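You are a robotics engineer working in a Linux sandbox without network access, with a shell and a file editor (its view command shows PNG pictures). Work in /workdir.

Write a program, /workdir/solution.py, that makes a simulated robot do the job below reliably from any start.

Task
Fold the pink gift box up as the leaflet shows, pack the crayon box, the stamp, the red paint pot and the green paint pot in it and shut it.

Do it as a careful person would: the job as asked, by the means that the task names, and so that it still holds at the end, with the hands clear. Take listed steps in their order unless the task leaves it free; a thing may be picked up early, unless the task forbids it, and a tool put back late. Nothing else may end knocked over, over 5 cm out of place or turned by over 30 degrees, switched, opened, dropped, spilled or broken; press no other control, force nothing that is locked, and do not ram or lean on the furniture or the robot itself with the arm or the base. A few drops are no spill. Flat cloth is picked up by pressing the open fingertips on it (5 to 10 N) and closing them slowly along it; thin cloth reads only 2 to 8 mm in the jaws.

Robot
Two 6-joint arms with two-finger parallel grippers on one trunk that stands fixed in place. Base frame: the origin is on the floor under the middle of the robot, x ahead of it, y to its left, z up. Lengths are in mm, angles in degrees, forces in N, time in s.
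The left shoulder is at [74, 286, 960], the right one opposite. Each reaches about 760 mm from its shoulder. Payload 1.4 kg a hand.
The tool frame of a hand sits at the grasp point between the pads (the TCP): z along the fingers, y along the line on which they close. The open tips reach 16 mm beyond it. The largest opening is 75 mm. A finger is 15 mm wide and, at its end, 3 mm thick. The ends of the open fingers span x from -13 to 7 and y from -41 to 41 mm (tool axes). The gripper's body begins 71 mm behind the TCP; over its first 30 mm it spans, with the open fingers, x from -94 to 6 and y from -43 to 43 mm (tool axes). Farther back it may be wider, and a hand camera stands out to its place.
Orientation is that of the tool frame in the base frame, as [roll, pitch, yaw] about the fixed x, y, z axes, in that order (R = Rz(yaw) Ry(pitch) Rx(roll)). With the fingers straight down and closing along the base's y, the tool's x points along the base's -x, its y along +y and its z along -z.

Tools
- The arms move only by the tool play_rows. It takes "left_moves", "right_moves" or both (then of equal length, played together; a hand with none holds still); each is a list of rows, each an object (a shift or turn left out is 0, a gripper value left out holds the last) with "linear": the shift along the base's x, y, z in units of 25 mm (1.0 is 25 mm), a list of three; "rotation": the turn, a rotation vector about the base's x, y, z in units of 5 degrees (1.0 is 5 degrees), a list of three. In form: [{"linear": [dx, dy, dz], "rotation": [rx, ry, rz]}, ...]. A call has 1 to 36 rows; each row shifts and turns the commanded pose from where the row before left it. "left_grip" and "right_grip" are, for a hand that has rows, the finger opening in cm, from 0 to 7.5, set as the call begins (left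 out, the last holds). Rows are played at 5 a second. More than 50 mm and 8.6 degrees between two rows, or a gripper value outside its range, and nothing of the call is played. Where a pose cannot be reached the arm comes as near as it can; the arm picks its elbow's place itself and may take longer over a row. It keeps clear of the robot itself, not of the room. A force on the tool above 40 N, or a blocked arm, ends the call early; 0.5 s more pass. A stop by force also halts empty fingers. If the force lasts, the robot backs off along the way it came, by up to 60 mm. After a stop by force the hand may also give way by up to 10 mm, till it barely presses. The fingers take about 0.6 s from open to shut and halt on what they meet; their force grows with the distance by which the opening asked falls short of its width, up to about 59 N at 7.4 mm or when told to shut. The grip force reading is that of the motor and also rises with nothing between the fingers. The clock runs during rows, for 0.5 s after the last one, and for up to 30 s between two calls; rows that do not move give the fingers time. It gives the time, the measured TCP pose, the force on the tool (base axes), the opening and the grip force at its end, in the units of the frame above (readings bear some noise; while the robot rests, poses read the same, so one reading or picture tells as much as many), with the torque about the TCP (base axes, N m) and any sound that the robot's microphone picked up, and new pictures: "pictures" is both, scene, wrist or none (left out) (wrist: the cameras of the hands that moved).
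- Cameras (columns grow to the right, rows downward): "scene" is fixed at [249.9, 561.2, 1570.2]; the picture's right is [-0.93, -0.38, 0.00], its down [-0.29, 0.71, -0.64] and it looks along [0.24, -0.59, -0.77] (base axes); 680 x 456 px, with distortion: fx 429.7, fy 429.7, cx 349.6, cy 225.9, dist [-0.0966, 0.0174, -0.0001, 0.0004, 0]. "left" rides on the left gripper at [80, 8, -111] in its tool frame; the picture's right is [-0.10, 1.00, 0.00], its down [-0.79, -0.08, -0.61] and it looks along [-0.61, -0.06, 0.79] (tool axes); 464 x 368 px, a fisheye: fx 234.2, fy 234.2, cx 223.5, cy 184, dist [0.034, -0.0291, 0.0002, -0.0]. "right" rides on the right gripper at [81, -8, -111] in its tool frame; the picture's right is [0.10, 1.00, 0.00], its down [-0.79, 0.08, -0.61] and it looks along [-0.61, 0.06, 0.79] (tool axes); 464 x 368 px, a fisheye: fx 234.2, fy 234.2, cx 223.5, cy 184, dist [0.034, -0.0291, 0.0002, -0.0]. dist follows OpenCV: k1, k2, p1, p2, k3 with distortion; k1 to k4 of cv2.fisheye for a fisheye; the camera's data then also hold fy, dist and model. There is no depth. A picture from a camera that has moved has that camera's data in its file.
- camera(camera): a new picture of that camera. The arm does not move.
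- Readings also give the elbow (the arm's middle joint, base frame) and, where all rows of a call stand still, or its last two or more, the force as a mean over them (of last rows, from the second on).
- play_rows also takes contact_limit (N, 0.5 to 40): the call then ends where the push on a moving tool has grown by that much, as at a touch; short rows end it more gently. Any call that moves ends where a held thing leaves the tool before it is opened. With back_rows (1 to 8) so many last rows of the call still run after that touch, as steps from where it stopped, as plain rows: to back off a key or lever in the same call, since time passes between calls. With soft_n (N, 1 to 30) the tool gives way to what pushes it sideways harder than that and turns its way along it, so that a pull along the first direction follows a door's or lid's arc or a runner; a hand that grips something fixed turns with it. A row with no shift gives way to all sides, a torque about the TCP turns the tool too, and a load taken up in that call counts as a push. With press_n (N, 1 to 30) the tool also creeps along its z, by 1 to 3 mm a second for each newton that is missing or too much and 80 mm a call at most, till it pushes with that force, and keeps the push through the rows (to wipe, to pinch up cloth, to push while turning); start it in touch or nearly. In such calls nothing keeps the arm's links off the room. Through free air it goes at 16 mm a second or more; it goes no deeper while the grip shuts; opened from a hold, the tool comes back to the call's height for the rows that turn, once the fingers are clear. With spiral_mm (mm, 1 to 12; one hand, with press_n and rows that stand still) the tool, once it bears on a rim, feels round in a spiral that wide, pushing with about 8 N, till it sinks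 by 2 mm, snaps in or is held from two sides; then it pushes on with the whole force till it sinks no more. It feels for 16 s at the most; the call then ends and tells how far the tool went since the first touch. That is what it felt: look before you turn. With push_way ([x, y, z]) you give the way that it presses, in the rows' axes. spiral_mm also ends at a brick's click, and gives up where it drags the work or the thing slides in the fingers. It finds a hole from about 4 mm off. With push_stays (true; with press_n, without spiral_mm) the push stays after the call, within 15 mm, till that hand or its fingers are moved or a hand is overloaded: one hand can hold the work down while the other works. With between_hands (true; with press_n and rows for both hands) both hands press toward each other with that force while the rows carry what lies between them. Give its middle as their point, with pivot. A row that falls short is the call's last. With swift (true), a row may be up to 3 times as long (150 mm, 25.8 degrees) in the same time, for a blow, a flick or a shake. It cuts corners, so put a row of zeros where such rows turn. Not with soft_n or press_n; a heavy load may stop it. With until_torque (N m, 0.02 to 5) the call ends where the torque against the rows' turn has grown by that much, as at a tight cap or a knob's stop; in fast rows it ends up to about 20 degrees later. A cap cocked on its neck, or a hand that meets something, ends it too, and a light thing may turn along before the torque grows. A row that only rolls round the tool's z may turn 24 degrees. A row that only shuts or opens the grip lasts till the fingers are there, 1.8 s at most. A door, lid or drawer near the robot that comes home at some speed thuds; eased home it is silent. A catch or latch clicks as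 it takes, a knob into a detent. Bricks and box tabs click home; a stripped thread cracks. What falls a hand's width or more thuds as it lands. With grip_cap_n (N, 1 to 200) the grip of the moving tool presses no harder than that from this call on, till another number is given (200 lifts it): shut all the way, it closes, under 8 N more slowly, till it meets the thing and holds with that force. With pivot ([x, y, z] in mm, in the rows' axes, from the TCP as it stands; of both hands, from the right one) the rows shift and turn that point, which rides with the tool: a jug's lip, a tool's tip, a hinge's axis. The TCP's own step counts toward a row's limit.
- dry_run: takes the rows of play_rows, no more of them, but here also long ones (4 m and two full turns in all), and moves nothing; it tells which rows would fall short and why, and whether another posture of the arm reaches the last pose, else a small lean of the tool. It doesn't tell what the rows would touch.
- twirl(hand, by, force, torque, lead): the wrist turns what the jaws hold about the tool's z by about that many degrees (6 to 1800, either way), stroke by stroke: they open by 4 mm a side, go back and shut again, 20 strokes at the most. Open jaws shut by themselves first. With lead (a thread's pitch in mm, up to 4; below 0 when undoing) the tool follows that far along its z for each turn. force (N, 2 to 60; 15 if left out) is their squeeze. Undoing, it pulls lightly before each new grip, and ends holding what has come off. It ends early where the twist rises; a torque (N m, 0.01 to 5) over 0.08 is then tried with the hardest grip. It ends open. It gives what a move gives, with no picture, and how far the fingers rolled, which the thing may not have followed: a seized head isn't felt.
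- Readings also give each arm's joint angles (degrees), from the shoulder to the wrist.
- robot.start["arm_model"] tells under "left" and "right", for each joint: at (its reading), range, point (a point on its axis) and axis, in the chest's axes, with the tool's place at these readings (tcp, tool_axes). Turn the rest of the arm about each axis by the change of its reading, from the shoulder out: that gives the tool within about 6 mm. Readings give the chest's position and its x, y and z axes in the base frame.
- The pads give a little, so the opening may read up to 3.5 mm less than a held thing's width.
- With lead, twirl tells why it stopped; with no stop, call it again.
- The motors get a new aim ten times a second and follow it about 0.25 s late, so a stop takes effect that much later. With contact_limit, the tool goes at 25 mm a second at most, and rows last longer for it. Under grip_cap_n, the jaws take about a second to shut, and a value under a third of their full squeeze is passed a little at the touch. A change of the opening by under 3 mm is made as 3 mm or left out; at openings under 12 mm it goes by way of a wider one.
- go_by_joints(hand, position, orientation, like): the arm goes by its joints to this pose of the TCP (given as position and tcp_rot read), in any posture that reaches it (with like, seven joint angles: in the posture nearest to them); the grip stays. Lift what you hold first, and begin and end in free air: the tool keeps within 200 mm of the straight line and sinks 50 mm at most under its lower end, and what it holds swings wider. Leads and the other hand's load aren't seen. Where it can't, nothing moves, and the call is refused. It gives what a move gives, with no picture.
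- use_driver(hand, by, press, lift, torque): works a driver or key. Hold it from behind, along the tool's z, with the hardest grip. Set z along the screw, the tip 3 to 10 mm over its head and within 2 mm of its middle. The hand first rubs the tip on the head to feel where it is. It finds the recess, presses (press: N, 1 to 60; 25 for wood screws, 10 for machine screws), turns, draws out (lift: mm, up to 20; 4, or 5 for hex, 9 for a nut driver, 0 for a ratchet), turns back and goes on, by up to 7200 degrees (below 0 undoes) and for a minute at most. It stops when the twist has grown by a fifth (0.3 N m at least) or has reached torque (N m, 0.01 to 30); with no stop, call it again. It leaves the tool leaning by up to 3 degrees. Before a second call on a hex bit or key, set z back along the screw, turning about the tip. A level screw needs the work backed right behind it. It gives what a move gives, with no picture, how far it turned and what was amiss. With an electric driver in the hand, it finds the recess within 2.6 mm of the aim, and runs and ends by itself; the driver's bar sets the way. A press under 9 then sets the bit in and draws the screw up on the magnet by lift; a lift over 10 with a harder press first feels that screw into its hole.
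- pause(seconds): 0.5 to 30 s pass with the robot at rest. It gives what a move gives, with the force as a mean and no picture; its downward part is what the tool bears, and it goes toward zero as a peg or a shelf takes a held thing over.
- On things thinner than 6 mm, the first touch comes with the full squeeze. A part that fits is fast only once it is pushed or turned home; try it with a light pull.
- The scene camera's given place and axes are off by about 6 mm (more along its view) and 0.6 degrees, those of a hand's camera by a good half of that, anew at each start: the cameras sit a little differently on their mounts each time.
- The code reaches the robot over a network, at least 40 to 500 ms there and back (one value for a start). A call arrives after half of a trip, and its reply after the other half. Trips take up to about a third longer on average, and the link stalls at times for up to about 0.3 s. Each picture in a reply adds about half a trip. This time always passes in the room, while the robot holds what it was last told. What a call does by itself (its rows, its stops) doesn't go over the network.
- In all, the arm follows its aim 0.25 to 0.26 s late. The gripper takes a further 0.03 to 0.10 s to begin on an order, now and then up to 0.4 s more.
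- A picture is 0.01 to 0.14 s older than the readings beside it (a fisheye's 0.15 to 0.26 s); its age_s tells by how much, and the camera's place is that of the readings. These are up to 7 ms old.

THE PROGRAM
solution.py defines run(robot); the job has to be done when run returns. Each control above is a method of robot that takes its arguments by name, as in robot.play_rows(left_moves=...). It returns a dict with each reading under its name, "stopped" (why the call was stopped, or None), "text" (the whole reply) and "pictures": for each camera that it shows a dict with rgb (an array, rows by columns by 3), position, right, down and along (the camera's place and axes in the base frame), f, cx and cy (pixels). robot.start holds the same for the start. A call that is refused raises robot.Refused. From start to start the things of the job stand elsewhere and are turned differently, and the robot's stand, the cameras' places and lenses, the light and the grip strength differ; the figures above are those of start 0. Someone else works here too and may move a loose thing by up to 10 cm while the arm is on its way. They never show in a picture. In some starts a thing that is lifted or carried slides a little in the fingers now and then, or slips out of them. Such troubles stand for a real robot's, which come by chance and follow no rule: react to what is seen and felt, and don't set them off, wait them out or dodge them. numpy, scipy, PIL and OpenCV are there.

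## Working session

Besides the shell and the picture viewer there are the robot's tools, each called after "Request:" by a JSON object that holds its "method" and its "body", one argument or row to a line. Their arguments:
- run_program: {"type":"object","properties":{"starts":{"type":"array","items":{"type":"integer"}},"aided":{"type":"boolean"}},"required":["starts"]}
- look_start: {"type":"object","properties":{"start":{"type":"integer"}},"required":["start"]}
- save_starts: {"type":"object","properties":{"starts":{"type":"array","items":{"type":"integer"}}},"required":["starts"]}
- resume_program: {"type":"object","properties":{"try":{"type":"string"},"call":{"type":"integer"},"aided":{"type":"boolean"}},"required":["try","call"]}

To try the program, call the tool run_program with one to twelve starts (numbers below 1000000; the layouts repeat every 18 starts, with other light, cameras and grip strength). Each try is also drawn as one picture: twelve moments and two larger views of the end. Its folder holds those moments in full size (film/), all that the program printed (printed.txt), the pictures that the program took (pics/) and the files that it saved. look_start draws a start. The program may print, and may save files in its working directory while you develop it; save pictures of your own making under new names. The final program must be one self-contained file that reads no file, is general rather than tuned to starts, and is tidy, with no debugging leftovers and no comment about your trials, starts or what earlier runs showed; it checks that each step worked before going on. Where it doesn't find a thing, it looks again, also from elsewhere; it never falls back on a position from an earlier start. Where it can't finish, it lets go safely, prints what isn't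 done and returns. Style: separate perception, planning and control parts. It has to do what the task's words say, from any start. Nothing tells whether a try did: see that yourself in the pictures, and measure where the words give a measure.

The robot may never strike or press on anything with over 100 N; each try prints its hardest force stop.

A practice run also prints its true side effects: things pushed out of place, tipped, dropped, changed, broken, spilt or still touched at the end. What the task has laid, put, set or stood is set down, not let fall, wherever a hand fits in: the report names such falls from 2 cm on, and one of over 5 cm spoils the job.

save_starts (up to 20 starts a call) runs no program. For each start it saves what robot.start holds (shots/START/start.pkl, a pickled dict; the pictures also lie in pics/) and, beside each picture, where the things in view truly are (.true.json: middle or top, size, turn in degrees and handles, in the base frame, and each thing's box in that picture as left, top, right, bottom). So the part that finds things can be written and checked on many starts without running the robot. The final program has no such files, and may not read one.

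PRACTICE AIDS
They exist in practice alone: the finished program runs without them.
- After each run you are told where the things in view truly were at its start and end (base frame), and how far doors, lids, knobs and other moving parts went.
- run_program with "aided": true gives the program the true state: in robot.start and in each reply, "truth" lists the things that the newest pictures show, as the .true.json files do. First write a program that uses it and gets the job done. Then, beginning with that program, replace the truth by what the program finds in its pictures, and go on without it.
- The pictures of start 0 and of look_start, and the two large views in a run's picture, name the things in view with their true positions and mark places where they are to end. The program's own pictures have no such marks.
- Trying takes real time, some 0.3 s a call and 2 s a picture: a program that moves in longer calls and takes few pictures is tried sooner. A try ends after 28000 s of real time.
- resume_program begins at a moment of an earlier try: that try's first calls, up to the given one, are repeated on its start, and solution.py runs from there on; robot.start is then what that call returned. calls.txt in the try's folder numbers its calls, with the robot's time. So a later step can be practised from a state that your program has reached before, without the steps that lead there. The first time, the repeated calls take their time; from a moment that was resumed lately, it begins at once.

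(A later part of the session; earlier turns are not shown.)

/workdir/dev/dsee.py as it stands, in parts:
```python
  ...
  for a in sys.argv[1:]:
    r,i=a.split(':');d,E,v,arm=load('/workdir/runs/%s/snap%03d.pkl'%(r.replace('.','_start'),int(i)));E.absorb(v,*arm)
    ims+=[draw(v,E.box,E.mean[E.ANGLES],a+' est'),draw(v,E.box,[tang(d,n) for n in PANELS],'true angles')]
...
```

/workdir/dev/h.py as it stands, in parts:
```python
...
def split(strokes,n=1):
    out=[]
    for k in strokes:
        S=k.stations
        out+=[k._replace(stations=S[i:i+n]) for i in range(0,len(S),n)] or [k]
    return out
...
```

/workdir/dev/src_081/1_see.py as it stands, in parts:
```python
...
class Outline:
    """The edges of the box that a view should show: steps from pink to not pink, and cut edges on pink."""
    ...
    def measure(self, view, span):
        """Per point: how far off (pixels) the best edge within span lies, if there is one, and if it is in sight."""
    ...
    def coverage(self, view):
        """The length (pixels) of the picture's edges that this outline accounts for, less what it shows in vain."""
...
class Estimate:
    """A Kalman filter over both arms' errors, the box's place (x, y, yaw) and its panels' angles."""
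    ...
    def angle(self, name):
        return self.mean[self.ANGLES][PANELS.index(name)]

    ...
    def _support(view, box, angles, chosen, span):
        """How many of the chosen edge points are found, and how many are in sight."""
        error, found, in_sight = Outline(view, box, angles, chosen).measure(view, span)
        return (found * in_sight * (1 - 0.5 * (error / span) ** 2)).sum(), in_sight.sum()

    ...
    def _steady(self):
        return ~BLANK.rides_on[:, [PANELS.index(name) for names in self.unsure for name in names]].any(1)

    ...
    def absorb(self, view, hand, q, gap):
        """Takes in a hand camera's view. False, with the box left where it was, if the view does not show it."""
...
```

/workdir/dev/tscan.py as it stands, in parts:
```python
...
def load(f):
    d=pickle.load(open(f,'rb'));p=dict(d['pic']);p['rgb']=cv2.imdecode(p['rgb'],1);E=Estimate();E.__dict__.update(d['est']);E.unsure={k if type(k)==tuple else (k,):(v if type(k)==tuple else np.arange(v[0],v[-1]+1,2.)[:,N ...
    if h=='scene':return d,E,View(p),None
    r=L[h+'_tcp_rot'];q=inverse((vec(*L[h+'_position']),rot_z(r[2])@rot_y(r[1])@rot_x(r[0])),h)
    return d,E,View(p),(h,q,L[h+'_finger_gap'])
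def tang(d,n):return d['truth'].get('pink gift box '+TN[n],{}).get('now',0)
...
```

```bash
cd /workdir; grep -v '^   f ' runs/081_start117/log.txt | cut -c1-200 | awk '/== fold_front_ears/{p=1} p' | head -80
```

```text
== fold_front_ears call 251 t 372.1
 see40 t381 r ok 0.96 [-9.2  3.1  1.2] 
 see41 t386 r ok 0.97 [-9.   3.4  1.1] 
 see42 t391 r ok 0.98 [-9.1  3.9  1.2] 
 see43 t396 r ok 0.92 [-9.4  3.4  1.2] 
 see44 t402 l ok 0.98 [-9.6  3.3  1.3] 
 see45 t414 l ok 0.97 [-10.2   1.8   1.1] top 6/5 
 see46 t418 l ok 0.85 [-11.1   1.9   1. ] 
 see47 t426 r ok 0.85 [-9.2  1.7  1. ] 
 see48 t439 r ok 0.91 [-9.3  1.9  0.9] fe- 82/82 
 see49 t442 r ok 0.86 [-8.7  3.8  0.6] 
 see50 t456 r ok 0.94 [-9.3  4.1  0.7] fe+ 83/82 
   v r tip [  2.9 157.3  75. ] lean [ 0.1 10.4] F [3.1 1.4 0.3] gap 44.2 gf 0.1 t459
 see51 t460 r ok 0.95 [-8.3  3.7  0.5] 
   v r tip [  1.  156.7  22.1] lean [-0.1 10.3] F [0.2 0.6 2.4] gap 44.2 gf 0.0 t462
   v r tip [  3.4 160.5   3.9] lean [-0.1  9.7] F [4.8 4.  6.2] gap 44.0 gf 0.0 t463
   v r tip [  0.8 142.8   6.1] lean [ 0.5 11.1] F [1.1 8.5 1.2] gap 44.9 gf 3.6 t465
   v r tip [ 0.7 64.  94. ] lean [ 1.2 13.8] F [ 6.8  6.8 -1.2] gap 44.4 gf 0.7 t469
   v r tip [  1.9 145.  114.9] lean [0.  9.9] F [ 5.4  4.8 -2. ] gap 60.4 gf 0.1 t471
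 see52 t472 r ok 0.91 [-8.6  4.1  0.6] front 33/31 
 TRUE53 fold_front_ears [ 372.  133. -181.] z 741.0 front=31 top=10 inner=2 s-=81 s+=80 fe-=82 fe+=82
== fold_front_wall call 318 t 472.1
 see54 t480 l ok 0.88 [-10.7   3.    0.6] 
 TRUE55  [ 371.  134. -181.] z 741.0 front=91 top=56 inner=12 s-=82 s+=92 fe-=98 fe+=90
 TRUE56  [ 371.  134. -181.] z 741.0 front=89 top=74 inner=33 s-=87 fe-=95
 TRUE57  [ 371.  134. -181.] z 741.0 front=88 top=81 inner=77 s-=88 fe-=89
   >> 347 stopped in row 1 (right hand): the held thing left the tool; the commanded pose is now the measured one
   >> 348 stopped in row 1 (right hand): the held thing left the tool; the commanded pose is now the measured one
   wall_seat r tip [ 6.2 74.8  4.1] lean [-0.5 -0.7] F [8.4 9.  1.2] gap 8.3 gf 50.4 t512
 TRUE58 wall_seat [ 377.  130. -181.] z 742.0 front=90 top=70 inner=110
   wall_release r tip [ 6.5 75.2 -0.1] lean [-0.1 -0.9] F [ 1.   1.4 20.2] gap 8.8 gf 11.9 t519
 TRUE59 wall_release [ 377.  130. -181.] z 742.0 top=72 inner=108
  squeezed True
 TRUE60 before park [ 379.  130. -181.] z 742.0 front=52 top=51 inner=62 s-=84 s+=84 fe-=83 fe+=83
 see61 t533 r ok 0.70 [-13.6   7.3   0.2] front 49/52 top 54/51 inner 55/62 s+ 89/84 
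 TRUE62 before park [ 379.  130. -181.] z 742.0 
 see63 t541 l ok 0.85 [-12.9   5.5   0.4] front 47/52 inner 51/62 s+ 89/84 
 TRUE64  [ 378.  131. -181.] z 741.0 front=83 top=11 inner=111 s-=92 s+=88 fe-=101 fe+=89
 TRUE65  [ 378.  131. -181.] z 741.0 front=85 top=17 inner=107
 TRUE66 before park [ 378.  131. -181.] z 742.0 front=52 top=34 inner=64 s-=81 s+=82 fe-=82 fe+=82
 see67 t568 r ok 0.69 [-11.5   7.3   0.8] front 45/52 top 53/34 inner 53/64 
 TRUE68 before park [ 378.  131. -181.] z 742.0 
 see69 t576 l ok 0.70 [-10.3   3.9   0.5] front 46/52 top 54/34 inner 57/64 
 TRUE70  [ 377.  131. -181.] z 741.0 front=87 top=19 inner=95 s-=92 s+=91 fe-=115 fe+=90
 TRUE71  [ 377.  131. -181.] z 741.0 front=88
 TRUE72 before park [ 377.  131. -181.] z 742.0 front=52 top=40 inner=64 s-=82 s+=82 fe-=82 fe+=82
 see73 t604 r ok 0.71 [-10.9   6.5   0.9] front 47/52 top 53/40 inner 54/64 
 TRUE74 before park [ 377.  131. -181.] z 742.0 
 see75 t612 l ok 0.87 [-10.4   4.8   0.7] front 47/52 top 51/40 inner 52/64 
 TRUE76  [ 376.  132. -181.] z 741.0 front=88 top=13 inner=105 s-=92 s+=91 fe-=108 fe+=90
 TRUE77 before park [ 376.  132. -181.] z 742.0 front=52 top=34 inner=65 s-=82 s+=82 fe-=82 fe+=82
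 see78 t639 r ok 0.71 [-10.5   6.1   0.8] front 44/52 top 54/34 inner 56/65 
 TRUE79 before park [ 376.  132. -181.] z 742.0 
 see80 t647 l ok 0.79 [-9.9  4.4  0.7] front 45/52 top 51/34 inner 52/65 
 TRUE81  [ 375.  132. -181.] z 741.0 front=87 top=3 inner=116 s-=92 s+=92 fe-=105 fe+=90
 TRUE82  [ 375.  132. -181.] z 741.0 top=15 inner=106
 TRUE83 before park [ 375.  132. -181.] z 742.0 front=52 top=35 inner=66 s-=81 s+=82 fe-=82 fe+=82
 see84 t675 r ok 0.71 [-10.2   6.5   0.7] front 45/52 top 53/35 inner 53/66 
 TRUE85 before park [ 375.  132. -181.] z 742.0 
TROUBLE the front wall does not lock
calls 476 t 677.7 real 1323 cpu 16
```

```bash
cd /workdir; cat dev/sheet.py; cat dev/tr.py; sed -n 150,220p dev/h.py; python dev/sheet.py 081_start113 66 67 68 69 70 71
```

```text
import sys,pickle,glob,cv2,numpy as np
run=sys.argv[1];ims=[]
for i in sys.argv[2:]:
    d=pickle.load(open(min(glob.glob('/workdir/runs/%s*/snap%03d.pkl'%(run,int(i))),key=len),'rb'));im=cv2.imdecode(d['pic']['rgb'],1)[...,::-1].copy()
    if d['cam']=='scene':im=cv2.resize(im[140:416,200:548],(464,368),interpolation=cv2.INTER_CUBIC)
    cv2.putText(im,i,(4,18),0,.6,(0,255,255),2);ims.append(im)
c=3 if len(ims)!=4 else 2;ims+=[ims[0]*0]*(-len(ims)%c)
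cv2.imwrite('/tmp/m.png',np.vstack([np.hstack(ims[i:i+c]) for i in range(0,len(ims),c)]))
import sys,pickle,glob
sys.path.insert(0,'/workdir/dev')
from h import *
def snap(run,i):return pickle.load(open(min(glob.glob('/workdir/runs/%s*/snap%03d.pkl'%(run,int(i))),key=len),'rb'))
def angles(d):return {n:d['truth'].get('pink gift box '+TN[n],{}).get('now',0) for n in PANELS}
if __name__=='__main__':
  for a in sys.argv[1:]:
    r,i=a.split(':');d=snap(r,i);print(a,true_box(d['truth']),' '.join('%s=%.1f'%(SH[n],v) for n,v in angles(d).items()))
    def lid_is_shut(s):
        r=super().lid_is_shut()
        if s.spy.mock:s.nl=getattr(s,'nl',0)+1;return s.nl>1
        print('  shut?',r,[round(s.estimate.angle(n)) for n in('back','lid','flap')]);s.true('checked');return r
    def stand_clear(s):print('  -- stand_clear call',s.spy.n);super().stand_clear()
    def park(s,h):
        if getattr(s,'watch',None):s.true('before park')
        super().park(h)
    def squeeze_wall(s):
        g=Arms.gap
        if s.spy.mock:Arms.gap=lambda s,h:8
        r=super().squeeze_wall();Arms.gap=g;print('  squeezed',r);return r
    def sync(s,h):
        L=s.spy.last;s.arms.readings=s.spy.go_by_joints(hand=h,position=list(L[h+'_position']),orientation=list(L[h+'_tcp_rot']),like=list(L[h+'_joint angles']))
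        r=L[h+'_tcp_rot'];s.arms.command[h]=(vec(*L[h+'_position']),rot_z(r[2])@rot_y(r[1])@rot_x(r[0]))
    def st(s,tag,h):
        x=s.arms.station(h,s.estimate.box);L=s.spy.last
        print('  ',tag,h[0],'tip',x.point,'lean',-np.degrees(np.arcsin(x.attitude[:2,2])),'F',rot_z(-s.estimate.box[2])@L[h+'_ft_force'],'gap',L[h+'_finger_gap'],'gf',L[h+'_gripper_force'],'t%.0f'%L['t'])
    def trace(s,h,strokes,cam=None,skip=0):
        for i,k in enumerate(strokes):
            s.arms.play(h,[k])
            if i>=skip:
                s.st('s%d'%i,h)
                if cam:s.true('',cam)
def split(strokes,n=1):
    out=[]
    for k in strokes:
        S=k.stations
        out+=[k._replace(stations=S[i:i+n]) for i in range(0,len(S),n)] or [k]
    return out
def main(robot,plan,run=None,total=1500,loud=True):
    LOUD[0]=loud or type(robot).__name__=='Mock'
    j=DevJob(robot,run,total);t0=time.time()
    try:plan(j)
    except Trouble as e:print('TROUBLE',e)
    j.spy.keep();print('calls',j.spy.n,'t',j.spy.last['t'],'real %.0f cpu %.0f'%(time.time()-t0,time.process_time()))
def _spy_on(name):
    f=globals()[name]
    def g(*a,**k):
        j=DevJob.spy.job
        if not j.spy.mock:j.st(name,'right');j.true(name,'right')
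        return f(*a,**k)
    globals()[name]=g
for _n in('wall_seat','wall_release','lid_press'):_spy_on(_n)

_play=Arms.play
def _play2(s,hand,strokes,box=None,carrying=False):
    j=DevJob.spy.job
    for k in strokes:
        _play(s,hand,[k],box,carrying)
        if getattr(j,'verbose',0) and not j.spy.mock:j.st('v',hand)
Arms.play=_play2
def _verbose(name):
    f=getattr(Job,name)
    def g(s,*a):
        s.verbose=1
        try:return f(s,*a)
        finally:s.verbose=0
    setattr(Job,name,g)
_verbose('lift_strip')
```

View /tmp/m.png

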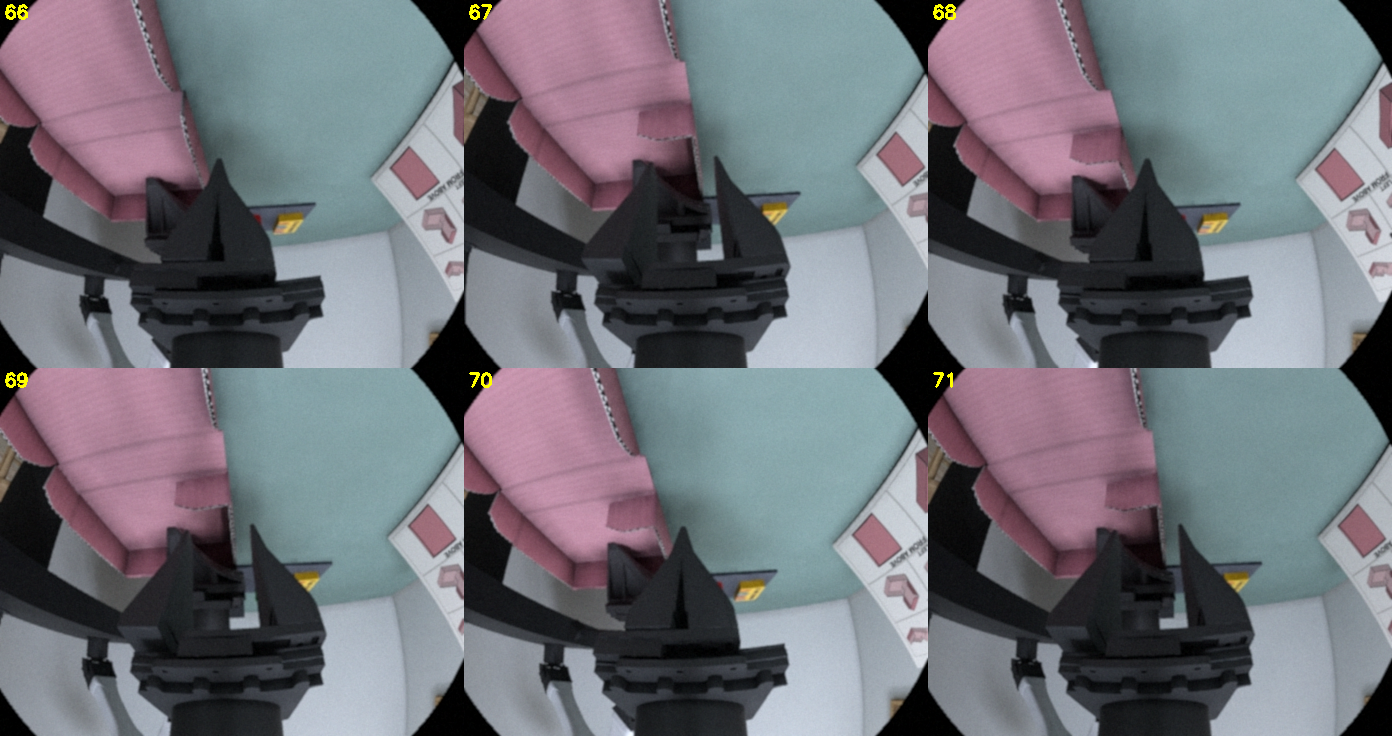

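```bash
cd /workdir; cat dev/geval.py; ls dev; sed -n 355,441p <(cat src/0_head.py src/1_see.py)
```

```text
import sys,pickle,glob,re,builtins,inspect
sys.path.insert(0,'/workdir/dev')
from h import *
import h
print=builtins.print
src=open('/workdir/src/1_see.py').read();src=src[src.index('def find_good'):].replace('return best[1]','return best')
exec(src.replace('def find_good','def fg'),h.__dict__)
def load(run,i):
    d=pickle.load(open(run+'/snap%03d.pkl'%i,'rb'));p=dict(d['pic']);p['rgb']=cv2.imdecode(p['rgb'],1);E=Estimate();E.__dict__.update(d['est'])
    L=d['last'];r=L['right_tcp_rot'];q=inverse((vec(*L['right_position']),rot_z(r[2])@rot_y(r[1])@rot_x(r[0])),'right')
    return d,E,E.locate(View(p),'right',q),q
def spots(pat):
    for run in sorted(glob.glob('/workdir/runs/'+pat)):
        for m in re.finditer(r' spot(\d+) t\d+ (\w+)',open(run+'/log.txt').read()):yield run,int(m[1]),m[2]
if __name__=='__main__':
    for run,i,nm in spots(sys.argv[1]):
        d,E,v,q=load(run,i);T=d['truth'];off=E.box[:2]-true_box(T)[:2];out=[]
        for n,g in GOODS.items():
            s,r=h.fg(v,g,vec(*d['last']['right_position'][:2],BOARD),330)
            if r is None:out.append('      -      ');continue
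            c=vec(*T[n]['centre']);lev=CARD if r[0][1]>-30 else BOARD
            s2,r2=h.fg(v,g,vec(*r[0][:2],lev),20);r=r2 or r;e=r[0][:2]-c[:2]-off
            out.append('%.2f%s%3.0f,%3.0f%s'%(s,'*' if n.startswith(nm) else ' ',*e,'!' if np.linalg.norm(e)>11 else ' '))
        if len(sys.argv)>2 or '!' in ''.join(out):print(run[23:],i,' | '.join(out),flush=True)
__pycache__
all.sh
cal11.pkl
calib.py
cam.py
colfit.py
core.py
dsee.py
est11.pkl
exp_065.py
exp_070.py
fit.py
geval.py
h.py
harness_drop.py
harness_solution.py
kin.py
lib.py
m.sh
mock.py
mock2.py
mont.py
off.py
plan_057.py
plan_058.py
rd.py
sheet.py
solution_080.py
src_073
src_074
src_075
src_076
src_079
src_080
src_081
steps.py
tabs.py
tgood.py
tlay.py
tr.py
tscan.py
tsee.py
where.py
    found = []
    for x0, y0 in view.lens((tips - place) @ axes).round().astype(int) - [30, 22]:
        patch = cv2.resize(view.value[y0:y0 + 56, x0:x0 + 60], None, fx=4, fy=4, interpolation=cv2.INTER_CUBIC)
        finger, ground = np.percentile(patch[-30:], 12), np.median(patch[:60])
        labels = cv2.connectedComponents((patch < (finger + ground) / 2).astype(np.uint8))[1]
        if ground - finger < 60 or not labels[-1].any():
            return None
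        rows, columns = np.nonzero(labels == np.bincount(labels[-1][labels[-1] > 0]).argmax())
        top = rows.min()
        if top < 4 or np.ptp(columns[rows < top + 24]) > 50:
            return None
        found.append([x0 + (columns[rows < top + 10].mean() + 0.5) / 4 - 0.5, y0 + (top + 0.5) / 4 - 0.5])
    fit = least_squares(lambda shift: (view.lens((tips + shift - place) @ axes) - found).ravel(), np.zeros(3))
    return fit.x if abs(fit.fun).max() < 1 and np.linalg.norm(fit.x) < 16 else None


# Spread of an arm's errors: joint zeros, tool pose, give under torque, backlash, pose of the arm's foot.
ARM_SPREAD = np.array([[1, 1, 1, 3, 3, 3], [4, 4, 4, 0.5, 0.5, 0.5], [0.01, 0.1, 0.2, 0.5, 0.5, 0.5],
                       [0.01, 0.01, 0.01, 0.2, 0.3, 0.3], [8, 8, 8, 0.6, 0.6, 0.6]])


def erring_pose(errors, q, hand, torques):
    """The true pose of the frame that carries the camera, given the arm's errors."""
    zeros, tool, give, backlash, foot = errors.reshape(5, 6) * ARM_SPREAD
    position, rotation = forward(q + zeros + give * torques + backlash * np.tanh(torques / 0.05), hand)
    base, tilt = shoulder(hand) - 60 * UP, turn(foot[3:])
    return base + tilt @ (position + rotation @ tool[:3] - base) + foot[:3], tilt @ rotation @ turn(tool[3:])


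class Outline:
    """The edges of the box that a view should show: steps from pink to not pink, and cut edges on pink."""

    def __init__(self, view, box, angles, chosen):
        rotations, shifts = panel_frames(angles)
        self.origin = vec(box[0], box[1], TABLE)
        self.rotations, self.shifts = rot_z(box[2]) @ rotations, shifts @ rot_z(box[2]).T + self.origin
        frames = self.rotations[BLANK.frame[chosen]]
        point = np.einsum('nij,nj->ni', frames, BLANK.point[chosen]) + self.shifts[BLANK.frame[chosen]]
        out, face, slot = np.einsum('nij,nj->ni', frames, BLANK.out[chosen]), frames[..., 2], BLANK.slot[chosen]
        distance = np.linalg.norm(view.eye - point, axis=1)
        toward, along = (view.eye - point) / distance[:, None], np.cross(face, out)
        across = unit(np.cross(along, toward))
        width = np.where(slot, 5 * abs((out * across).sum(1)), CARD * abs((face * across).sum(1)))
        beside = across * (width / 2 + 2.5 * distance / view.focal[0])[:, None]
        hits = BLANK.first_hit(self.rotations, self.shifts, view.eye,
                               np.vstack([point, point - beside, point + beside])).reshape(3, -1)
        before, behind = np.isfinite(hits[1]), np.isfinite(hits[2])
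        cut_shows = BLANK.cut[chosen] & ((toward * out).sum(1) > 0.15) | slot
        step = (before != behind) & (abs((along * toward).sum(1)) < 0.93)
        line = before & behind & cut_shows & (width * view.focal[0] / distance > 1.3)
        keep = (step | line) & (hits[0] > 1 - 4 / distance)
        across *= np.where(before, 1, -1)[:, None]
        point += across * (width * np.where(line, 0, np.where(cut_shows, -0.17, 0.5)))[:, None]
        self.point, self.across, self.line = point[keep], across[keep], line[keep]
        self.rides_on = BLANK.rides_on[chosen][keep]
        self.pixel = view.project(self.point)
        self.tangent = view.project(self.point + along[keep]) - self.pixel
        self.normal = unit(self.tangent)[:, ::-1] * [1, -1]
        self.scale = ((view.project(self.point + self.across) - self.pixel) * self.normal).sum(1)
        self.normal *= np.sign(self.scale)[:, None]
        self.scale = abs(self.scale)
        self.width = width[keep] * self.scale

    def measure(self, view, span):
        """Per point: how far off (pixels) the best edge within span lies, if there is one, and if it is in sight."""
        span = np.broadcast_to(span, len(self.point))
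        offsets = np.arange(-np.ceil(span.max(initial=1)), np.ceil(span.max(initial=1)) + 0.1, 0.5)
        centre = self.pixel[:, None] + self.normal[:, None] * offsets[:, None]
        reach = (self.normal * np.where(self.line, self.width / 2 + 2.2, 2)[:, None])[:, None]
        near, middle, far = (sample(view.magenta, centre + k * reach) for k in (-1, 0, 1))
        rim, line = np.minimum(near, far), self.line[:, None]
        response = np.where(line, (near + far) / 2 - middle, near - far)
        clear = np.where(line, (rim > 15) & (rim - middle > 0.2 * (rim + 20)),
                         (near > 12) & (near - far > 0.45 * (abs(near) + abs(far) + 20)))
        away = abs(offsets) / span[:, None]
        merit = np.where(clear & (away <= 1), response * (1 - 0.4 * away ** 2), 0)
        best = merit.argmax(1)
        peak = np.where(clear & (abs(offsets - offsets[best][:, None]) < 2.1), response, 0)
        weight = np.maximum(peak - 0.7 * peak.max(1, keepdims=True), 0)
        return (weight @ offsets / (weight.sum(1) + 1e-9), merit.max(1) > 0,
                np.isfinite(response[:, len(offsets) // 2]))

    def coverage(self, view):
        """The length (pixels) of the picture's edges that this outline accounts for, less what it shows in vain."""
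        error, found, in_sight = self.measure(view, 3.0)
        ends = (self.pixel + self.normal * error[:, None])[:, None] + self.tangent[:, None] * [[-3], [3]]
        canvas = np.zeros(view.value.shape, np.float32)
```

```bash
cd /workdir; cat dev/tscan.py; grep -h 'be[-+] ' runs/08[01]_start*/log.txt runs/079*/log.txt 2>/dev/null | grep ' see' | cut -c1-100 | awk '{print $NF}' | tr '\n' ' '
```

```text
import sys;sys.path.insert(0,'/workdir/dev')
from h import *
import copy
def load(f):
    d=pickle.load(open(f,'rb'));p=dict(d['pic']);p['rgb']=cv2.imdecode(p['rgb'],1);E=Estimate();E.__dict__.update(d['est']);E.unsure={k if type(k)==tuple else (k,):(v if type(k)==tuple else np.arange(v[0],v[-1]+1,2.)[:,None]) for k,v in E.unsure.items()};h=d['cam'];L=d['last']
    if h=='scene':return d,E,View(p),None
    r=L[h+'_tcp_rot'];q=inverse((vec(*L[h+'_position']),rot_z(r[2])@rot_y(r[1])@rot_x(r[0])),h)
    return d,E,View(p),(h,q,L[h+'_finger_gap'])
def tang(d,n):return d['truth'].get('pink gift box '+TN[n],{}).get('now',0)
if __name__=='__main__':
  pat,word=sys.argv[1],sys.argv[2];n=bad=none=0;t0=time.time();errs=[]
  for f in sorted(glob.glob('/workdir/runs/%s/snap*.pkl'%pat)):
    d=pickle.load(open(f,'rb'));U=d['est']['unsure']
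    if d['cam']=='scene' or not any(word in x for k in U for x in (k if type(k)==tuple else [k])):continue
    d,E,v,a=load(f);un=list(E.unsure);ok=E.absorb(v,*a);n+=1
    e=[(x,round(E.angle(x)),round(tang(d,x))) for k in un for x in k if k not in E.unsure];errs+=[b-c for _,b,c in e]
    if E.unsure:none+=1
    if not ok or E.unsure or any(abs(b-c)>6 for _,b,c in e):bad+=1;print(f[14:-4].replace('_start','.').replace('/snap',':'),ok,e,list(E.unsure))
  print(n,'bad',bad,'unseen',none,'mean %.1f mad %.1f'%(np.median(errs),np.median(np.abs(errs))),'%.0fs'%(time.time()-t0))
1/94 1/94 ear-',)] 100/100 98/94 -0/-6 -0/-6 92/92 94/94 94/89 96/93 99/93 88/94 88/94 88/94 98/93 98/93 98/89 96/94 94/93 94/89 1/92 1/92 0/96 1/96 0/99 96/95 90/93 97/89 94/94 94/93 95/89 0/-6 1/-6 24/23 47/46 93/92 0/-6 0/-6 0/-6 0/-6 0/-6 0/-6 0/-6 0/-6 0/-6 -0/-6 -0/-6 -1/-6 -1/-6 ear+',)] ear+',)] -1/-6 -1/-6 -1/-6 -1/-6 -1/-6 -1/-6 -1/-6 1/-6 ear-',)] 1/-6 1/-6 94/95 94/95 97/95 95/90 92/93 95/93 94/89 94/94 92/93 94/93 94/94 94/89 98/94 99/94 91/95 91/95 99/94 99/94 94/90 97/94 94/94 94/89 ear-',)] 94/96 96/94 94/89 93/94 100/96 95/95 100/94 99/94 99/94 96/89 ear-',)] 95/94 98/95 96/89 0/-5 2/-5 22/21 44/43 93/92 1/-5 1/-5 1/-5 1/-5 1/-5 1/-5 1/-5 1/-5 1/-5 1/-5 1/-5 1/-5 1/-5 1/-5 1/-5 1/-5 1/-5 1/-5 1/-5 2/-5 2/-5 2/-5 96/94 95/89 -1/-6 -1/-5 94/93 94/94 94/89 93/95 98/94 94/89 92/94 96/94 95/89 98/94 94/94 95/89 
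```

```bash
cd /workdir; ls runs | grep -E '^(07[3-9]|08)' | tr '\n' ' '; cat > /tmp/ear.py <<'E'
import sys;sys.path.insert(0,'/workdir/dev')
from tscan import *
import builtins,h
P=builtins.print
def scan(self,view,state,names):
    index = [PANELS.index(name) for name in names]
    own, shapes = BLANK.rides_on[:, index].any(1), np.tile(state[self.ANGLES], (len(self.unsure[names]), 1))
    shapes[:, index] = self.unsure[names]
    off = abs(shapes - self.mean[self.ANGLES])[:, index].max(1)
    support = np.array([self._support(view, state[self.BOX], shape, own, 3.0) for shape in shapes])
    merit = support @ [1, -0.3] - off / 30
    a,b=np.argmax(np.where(off < 15, merit, -np.inf)), np.argmax(merit)
    for i in(a,b):
        P('   ',shapes[i,index],'sup',support[i],'merit %.1f'%merit[i],'cov %.1f'%Outline(view, state[self.BOX], shapes[i], own | self._steady()).coverage(view))
    im=np.ascontiguousarray(cv2.resize(view.rgb.astype(np.uint8)[...,::-1],None,fx=3,fy=3,interpolation=cv2.INTER_CUBIC));ims=[]
    for i in (a,b):
        o=Outline(view,state[self.BOX],shapes[i],own|self._steady());e,f,s=o.measure(view,3.0);m=im.copy()
        for p,ff,ss,r in zip(o.pixel,f,s,o.rides_on[:,index[0]]):
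            if ss:cv2.circle(m,tuple((p*3+1).astype(int)),3 if r else 2,(0,255,0) if ff else (255,0,0),-1)
        ims.append(m[0:700,0:900])
    OUT.append(np.hstack(ims))
    return _s(self,view,state,names)
OUT=[];_s=Estimate._scan;Estimate._scan=scan
for a in sys.argv[1:]:
    r,i=a.split(':');d,E,v,arm=load('/workdir/runs/%s/snap%03d.pkl'%(r,int(i)));P(a,{k[0]:(E.angle(k[0]),tang(d,k[0])) for k in E.unsure});E.absorb(v,*arm)
cv2.imwrite('/tmp/m.png',cv2.resize(np.vstack(OUT[:2]),None,fx=.8,fy=.8,interpolation=cv2.INTER_AREA))
E
python /tmp/ear.py 081_start113:67 081_start113:69 081_start113:71
```

```text
073_start0 073_start10 073_start14 073_start17 073_start3 073_start9 074_start0 074_start10 074_start11 074_start12 074_start14 074_start15 074_start17 074_start2 074_start3 074_start4 074_start7 074_start9 075_start1 075_start10 075_start12 075_start13 075_start16 075_start17 075_start2 075_start3 075_start5 075_start6 075_start8 075_start9 076_start18 076_start20 076_start21 076_start22 076_start23 076_start25 076_start26 076_start27 076_start31 076_start32 076_start33 076_start47 077_start47 078_start47 079_start19 079_start24 079_start28 079_start30 079_start34 079_start35 079_start37 079_start42 079_start46 079_start48 079_start51 079_start65 080_start100 080_start101 080_start102 080_start103 080_start104 080_start105 080_start106 080_start107 080_start108 080_start109 080_start110 080_start111 081_start103 081_start105 081_start109 081_start112 081_start113 081_start114 081_start115 081_start116 081_start117 081_start120 081_start122 081_start126 081_start113:67 {'back ear-': (np.float64(89.0), 92.2)}
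    [98.] sup [2.3 8. ] merit -0.4 cov 309.7
    [2.] sup [18.6 21. ] merit 9.4 cov 323.5
081_start113:69 {'back ear-': (np.float64(89.0), 96.2)}
    [94.] sup [3. 8.] merit 0.4 cov 268.0
    [0.] sup [19.5 21. ] merit 10.2 cov 270.3
081_start113:71 {'back ear-': (np.float64(89.0), 99.3)}
    [102.] sup [0.9 5. ] merit -1.0 cov 255.4
    [0.] sup [19.4 21. ] merit 10.2 cov 265.9
```

View /tmp/m.png

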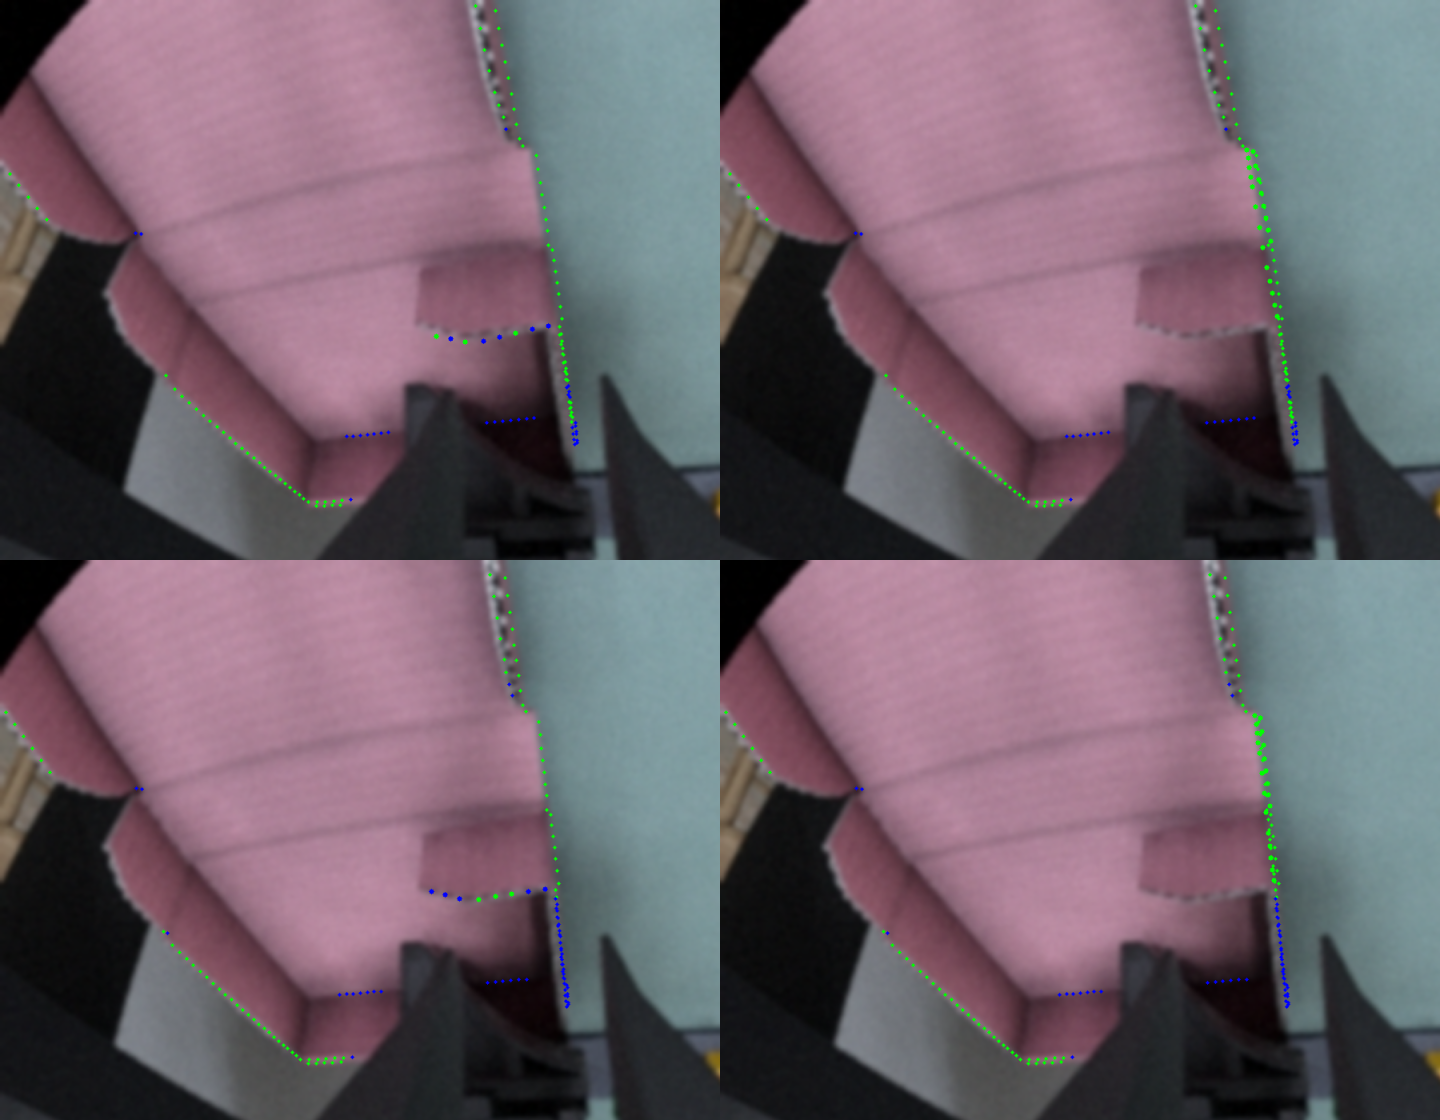

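```bash
cd /workdir; nproc; awk '/== fold_front_wall/{p=1} p' runs/081_start117/log.txt | cut -c1-150 | head -62; echo; echo ==== 113;  awk '/== fold_front_wall/{p=1} p' runs/081_start113/log.txt | cut -c1-150 | head -24
```

```text
2
== fold_front_wall call 318 t 472.1
 see54 t480 l ok 0.88 [-10.7   3.    0.6] 
   f r [-2. 62. 72.] lag [ 2. 11. -5.] F [-6.2 -1.9] gap 46 gf 0
   f r [-1. 59. 68.] lag [ 1.  5. -4.] F [-4.5 -4.9] gap 46 gf 0
   f r [-1. 57. 60.] lag [ 1.  0. -2.] F [-1.8 -8.1] gap 47 gf 1
   f r [-1. 57. 54.] lag [ 1. -3. -2.] F [ 0.3 -9.9] gap 39 gf 2
 TRUE55  [ 371.  134. -181.] z 741.0 front=91 top=56 inner=12 s-=82 s+=92 fe-=98 fe+=90
   f r [-0. 56. 49.] lag [ 0. -3.  0.] F [  0.3 -11.3] gap 39 gf 2
   f r [-1. 54. 48.] lag [ 1. -2. -4.] F [ -0.4 -12.1] gap 36 gf 1
   f r [-1. 54. 47.] lag [ 1. -2. -3.] F [ -1.4 -13.6] gap 36 gf 1
   f r [-1. 54. 44.] lag [ 1. -4. -4.] F [ -2.2 -14. ] gap 36 gf 0
 TRUE56  [ 371.  134. -181.] z 741.0 front=89 top=74 inner=33 s-=87 fe-=95
   f r [ 6. 50.  9.] lag [-6. -0. 27.] F [ -3.3 -14.7] gap 36 gf 2
   f r [ 4. 47. 11.] lag [-4.  5. 12.] F [-0.2 -4. ] gap 30 gf 1
   f r [ 2. 50. 14.] lag [-2.  2. -0.] F [ 0. -3.] gap 25 gf 1
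   f r [ 1. 50. 12.] lag [-1.  2. -1.] F [ 0.3 -2.9] gap 25 gf 0
 TRUE57  [ 371.  134. -181.] z 741.0 front=88 top=81 inner=77 s-=88 fe-=89
   f r [ 1. 50. 11.] lag [-1.  2. -0.] F [ 0.6 -3. ] gap 25 gf 1
   f r [ 1. 50. 11.] lag [-1.  2. -0.] F [ 0.8 -3. ] gap 25 gf 1
   >> 347 stopped in row 1 (right hand): the held thing left the tool; the commanded pose is now the measured one
   >> 348 stopped in row 1 (right hand): the held thing left the tool; the commanded pose is now the measured one
   wall_seat r tip [ 6.2 74.8  4.1] lean [-0.5 -0.7] F [8.4 9.  1.2] gap 8.3 gf 50.4 t512
 TRUE58 wall_seat [ 377.  130. -181.] z 742.0 front=90 top=70 inner=110
   wall_release r tip [ 6.5 75.2 -0.1] lean [-0.1 -0.9] F [ 1.   1.4 20.2] gap 8.8 gf 11.9 t519
 TRUE59 wall_release [ 377.  130. -181.] z 742.0 top=72 inner=108
  squeezed True
 TRUE60 before park [ 379.  130. -181.] z 742.0 front=52 top=51 inner=62 s-=84 s+=84 fe-=83 fe+=83
 see61 t533 r ok 0.70 [-13.6   7.3   0.2] front 49/52 top 54/51 inner 55/62 s+ 89/84 
 TRUE62 before park [ 379.  130. -181.] z 742.0 
 see63 t541 l ok 0.85 [-12.9   5.5   0.4] front 47/52 inner 51/62 s+ 89/84 
   f r [ 0. 50. 38.] lag [ -0.   2. -15.] F [-1. -6.] gap 32 gf 17
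   f r [ 0. 50. 38.] lag [ -0.   2. -14.] F [-1.9 -9.7] gap 32 gf 16
 TRUE64  [ 378.  131. -181.] z 741.0 front=83 top=11 inner=111 s-=92 s+=88 fe-=101 fe+=89
   f r [ 0. 50. 36.] lag [ -0.   2. -13.] F [ -2.8 -13.1] gap 31 gf 15
   f r [ 0. 49. 36.] lag [ -0.   3. -13.] F [ -3.5 -16.3] gap 31 gf 13
   f r [ 0. 48. 35.] lag [ -0.   3. -12.] F [ -3.5 -16.7] gap 31 gf 13
   f r [ 0. 48. 35.] lag [ -0.   4. -12.] F [ -3.4 -16.7] gap 31 gf 13
 TRUE65  [ 378.  131. -181.] z 741.0 front=85 top=17 inner=107
   f r [ 0. 48. 34.] lag [ -0.   4. -11.] F [ -3.2 -16.7] gap 31 gf 13
 TRUE66 before park [ 378.  131. -181.] z 742.0 front=52 top=34 inner=64 s-=81 s+=82 fe-=82 fe+=82
 see67 t568 r ok 0.69 [-11.5   7.3   0.8] front 45/52 top 53/34 inner 53/64 
 TRUE68 before park [ 378.  131. -181.] z 742.0 
 see69 t576 l ok 0.70 [-10.3   3.9   0.5] front 46/52 top 54/34 inner 57/64 
   f r [ 0. 50. 42.] lag [ -0.   5. -21.] F [-1. -6.] gap 28 gf 11
   f r [ 1. 50. 41.] lag [ -1.   5. -20.] F [ -1.8 -10.9] gap 28 gf 12
   f r [ 1. 49. 40.] lag [ -1.   5. -20.] F [ -2.5 -15.6] gap 28 gf 12
 TRUE70  [ 377.  131. -181.] z 741.0 front=87 top=19 inner=95 s-=92 s+=91 fe-=115 fe+=90
   f r [ 1. 49. 40.] lag [ -1.   6. -19.] F [ -2.6 -16.8] gap 28 gf 12
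   f r [ 1. 49. 40.] lag [ -1.   6. -19.] F [ -2.5 -16.9] gap 28 gf 11
   f r [ 1. 49. 40.] lag [ -1.   6. -19.] F [ -2.5 -16.9] gap 28 gf 12
   f r [ 1. 49. 40.] lag [ -1.   6. -19.] F [ -2.4 -16.9] gap 28 gf 12
 TRUE71  [ 377.  131. -181.] z 741.0 front=88
 TRUE72 before park [ 377.  131. -181.] z 742.0 front=52 top=40 inner=64 s-=82 s+=82 fe-=82 fe+=82
 see73 t604 r ok 0.71 [-10.9   6.5   0.9] front 47/52 top 53/40 inner 54/64 
 TRUE74 before park [ 377.  131. -181.] z 742.0 
 see75 t612 l ok 0.87 [-10.4   4.8   0.7] front 47/52 top 51/40 inner 52/64 
   f r [-2. 47. 37.] lag [  2.   5. -14.] F [-1. -6.] gap 32 gf 17
   f r [-2. 47. 37.] lag [  2.   5. -14.] F [-1.5 -9.2] gap 32 gf 16
   f r [-2. 47. 36.] lag [  2.   5. -13.] F [ -1.9 -12.2] gap 31 gf 16
   f r [-1. 47. 36.] lag [  1.   5. -13.] F [ -2.3 -15.1] gap 31 gf 16
 TRUE76  [ 376.  132. -181.] z 741.0 front=88 top=13 inner=105 s-=92 s+=91 fe-=108 fe+=90
   f r [-1. 47. 36.] lag [  1.   5. -13.] F [ -2.5 -16.9] gap 31 gf 14

==== 113
== fold_front_wall call 314 t 461.4
 see53 t469 l ok 0.85 [-5.1 -0.8 -0.6] 
   f r [-4. 64. 70.] lag [ 4.  8. -4.] F [-6.2 -1.9] gap 46 gf 0
   f r [-3. 61. 68.] lag [ 3.  2. -4.] F [-5.  -4.9] gap 46 gf 0
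   f r [-3. 59. 65.] lag [ 3.  0. -4.] F [-3.7 -7.4] gap 46 gf 1
   f r [-2. 55. 60.] lag [ 2.  1. -2.] F [-3.3 -9.3] gap 46 gf 1
 TRUE54  [ 372.  137. -180.] z 741.0 front=91 top=45 inner=12 s-=81 s+=89 fe-=97 fe+=96
   f r [-1. 56. 51.] lag [ 1. -2.  1.] F [ -0.8 -10.7] gap 38 gf 2
   f r [-1. 56. 40.] lag [ 1. -4.  6.] F [ -0.1 -11.3] gap 38 gf 2
   f r [-1. 54. 40.] lag [ 1. -4. -3.] F [ 0.1 -8.7] gap 35 gf 0
   f r [-1. 48. 37.] lag [ 1.  1. -5.] F [-1. -9.] gap 32 gf 1
 TRUE55  [ 372.  137. -180.] z 741.0 top=99 inner=16 s-=91 fe-=92 fe+=90
   f r [ 5. 44. 23.] lag [-5.  6.  4.] F [-1.3 -9.2] gap 33 gf 1
   f r [ 4. 49. 19.] lag [-4.  5.  2.] F [ 0.1 -6.5] gap 26 gf 2
   f r [ 2. 49. 15.] lag [-2.  3. -1.] F [ 0. -3.] gap 25 gf 2
   f r [ 2. 49. 15.] lag [-2.  3. -4.] F [ 0.4 -3.2] gap 25 gf 1
 TRUE56  [ 372.  137. -180.] z 741.0 top=98 inner=56 fe-=90
   f r [ 0. 50. 14.] lag [-0.  2. -3.] F [ 0.6 -3.9] gap 25 gf 1
   f r [ 0. 50. 12.] lag [-0.  2. -1.] F [ 0.7 -4.4] gap 25 gf 1
   wall_seat r tip [ 3.5 70.1 13.6] lean [-0.4  1. ] F [-9.1 -8.7  0.9] gap 8.6 gf 44.3 t498
 TRUE57 wall_seat [ 372.  137. -180.] z 741.0 top=70 inner=110 s-=88
   >> 349 heard: click, click
   wall_release r tip [ 4.7 71.7  4. ] lean [-0.3  0.7] F [ 1.3 -0.1 19.4] gap 9.2 gf 15.3 t505
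 TRUE58 wall_release [ 372.  137. -180.] z 741.0 front=90 top=81 inner=99
```

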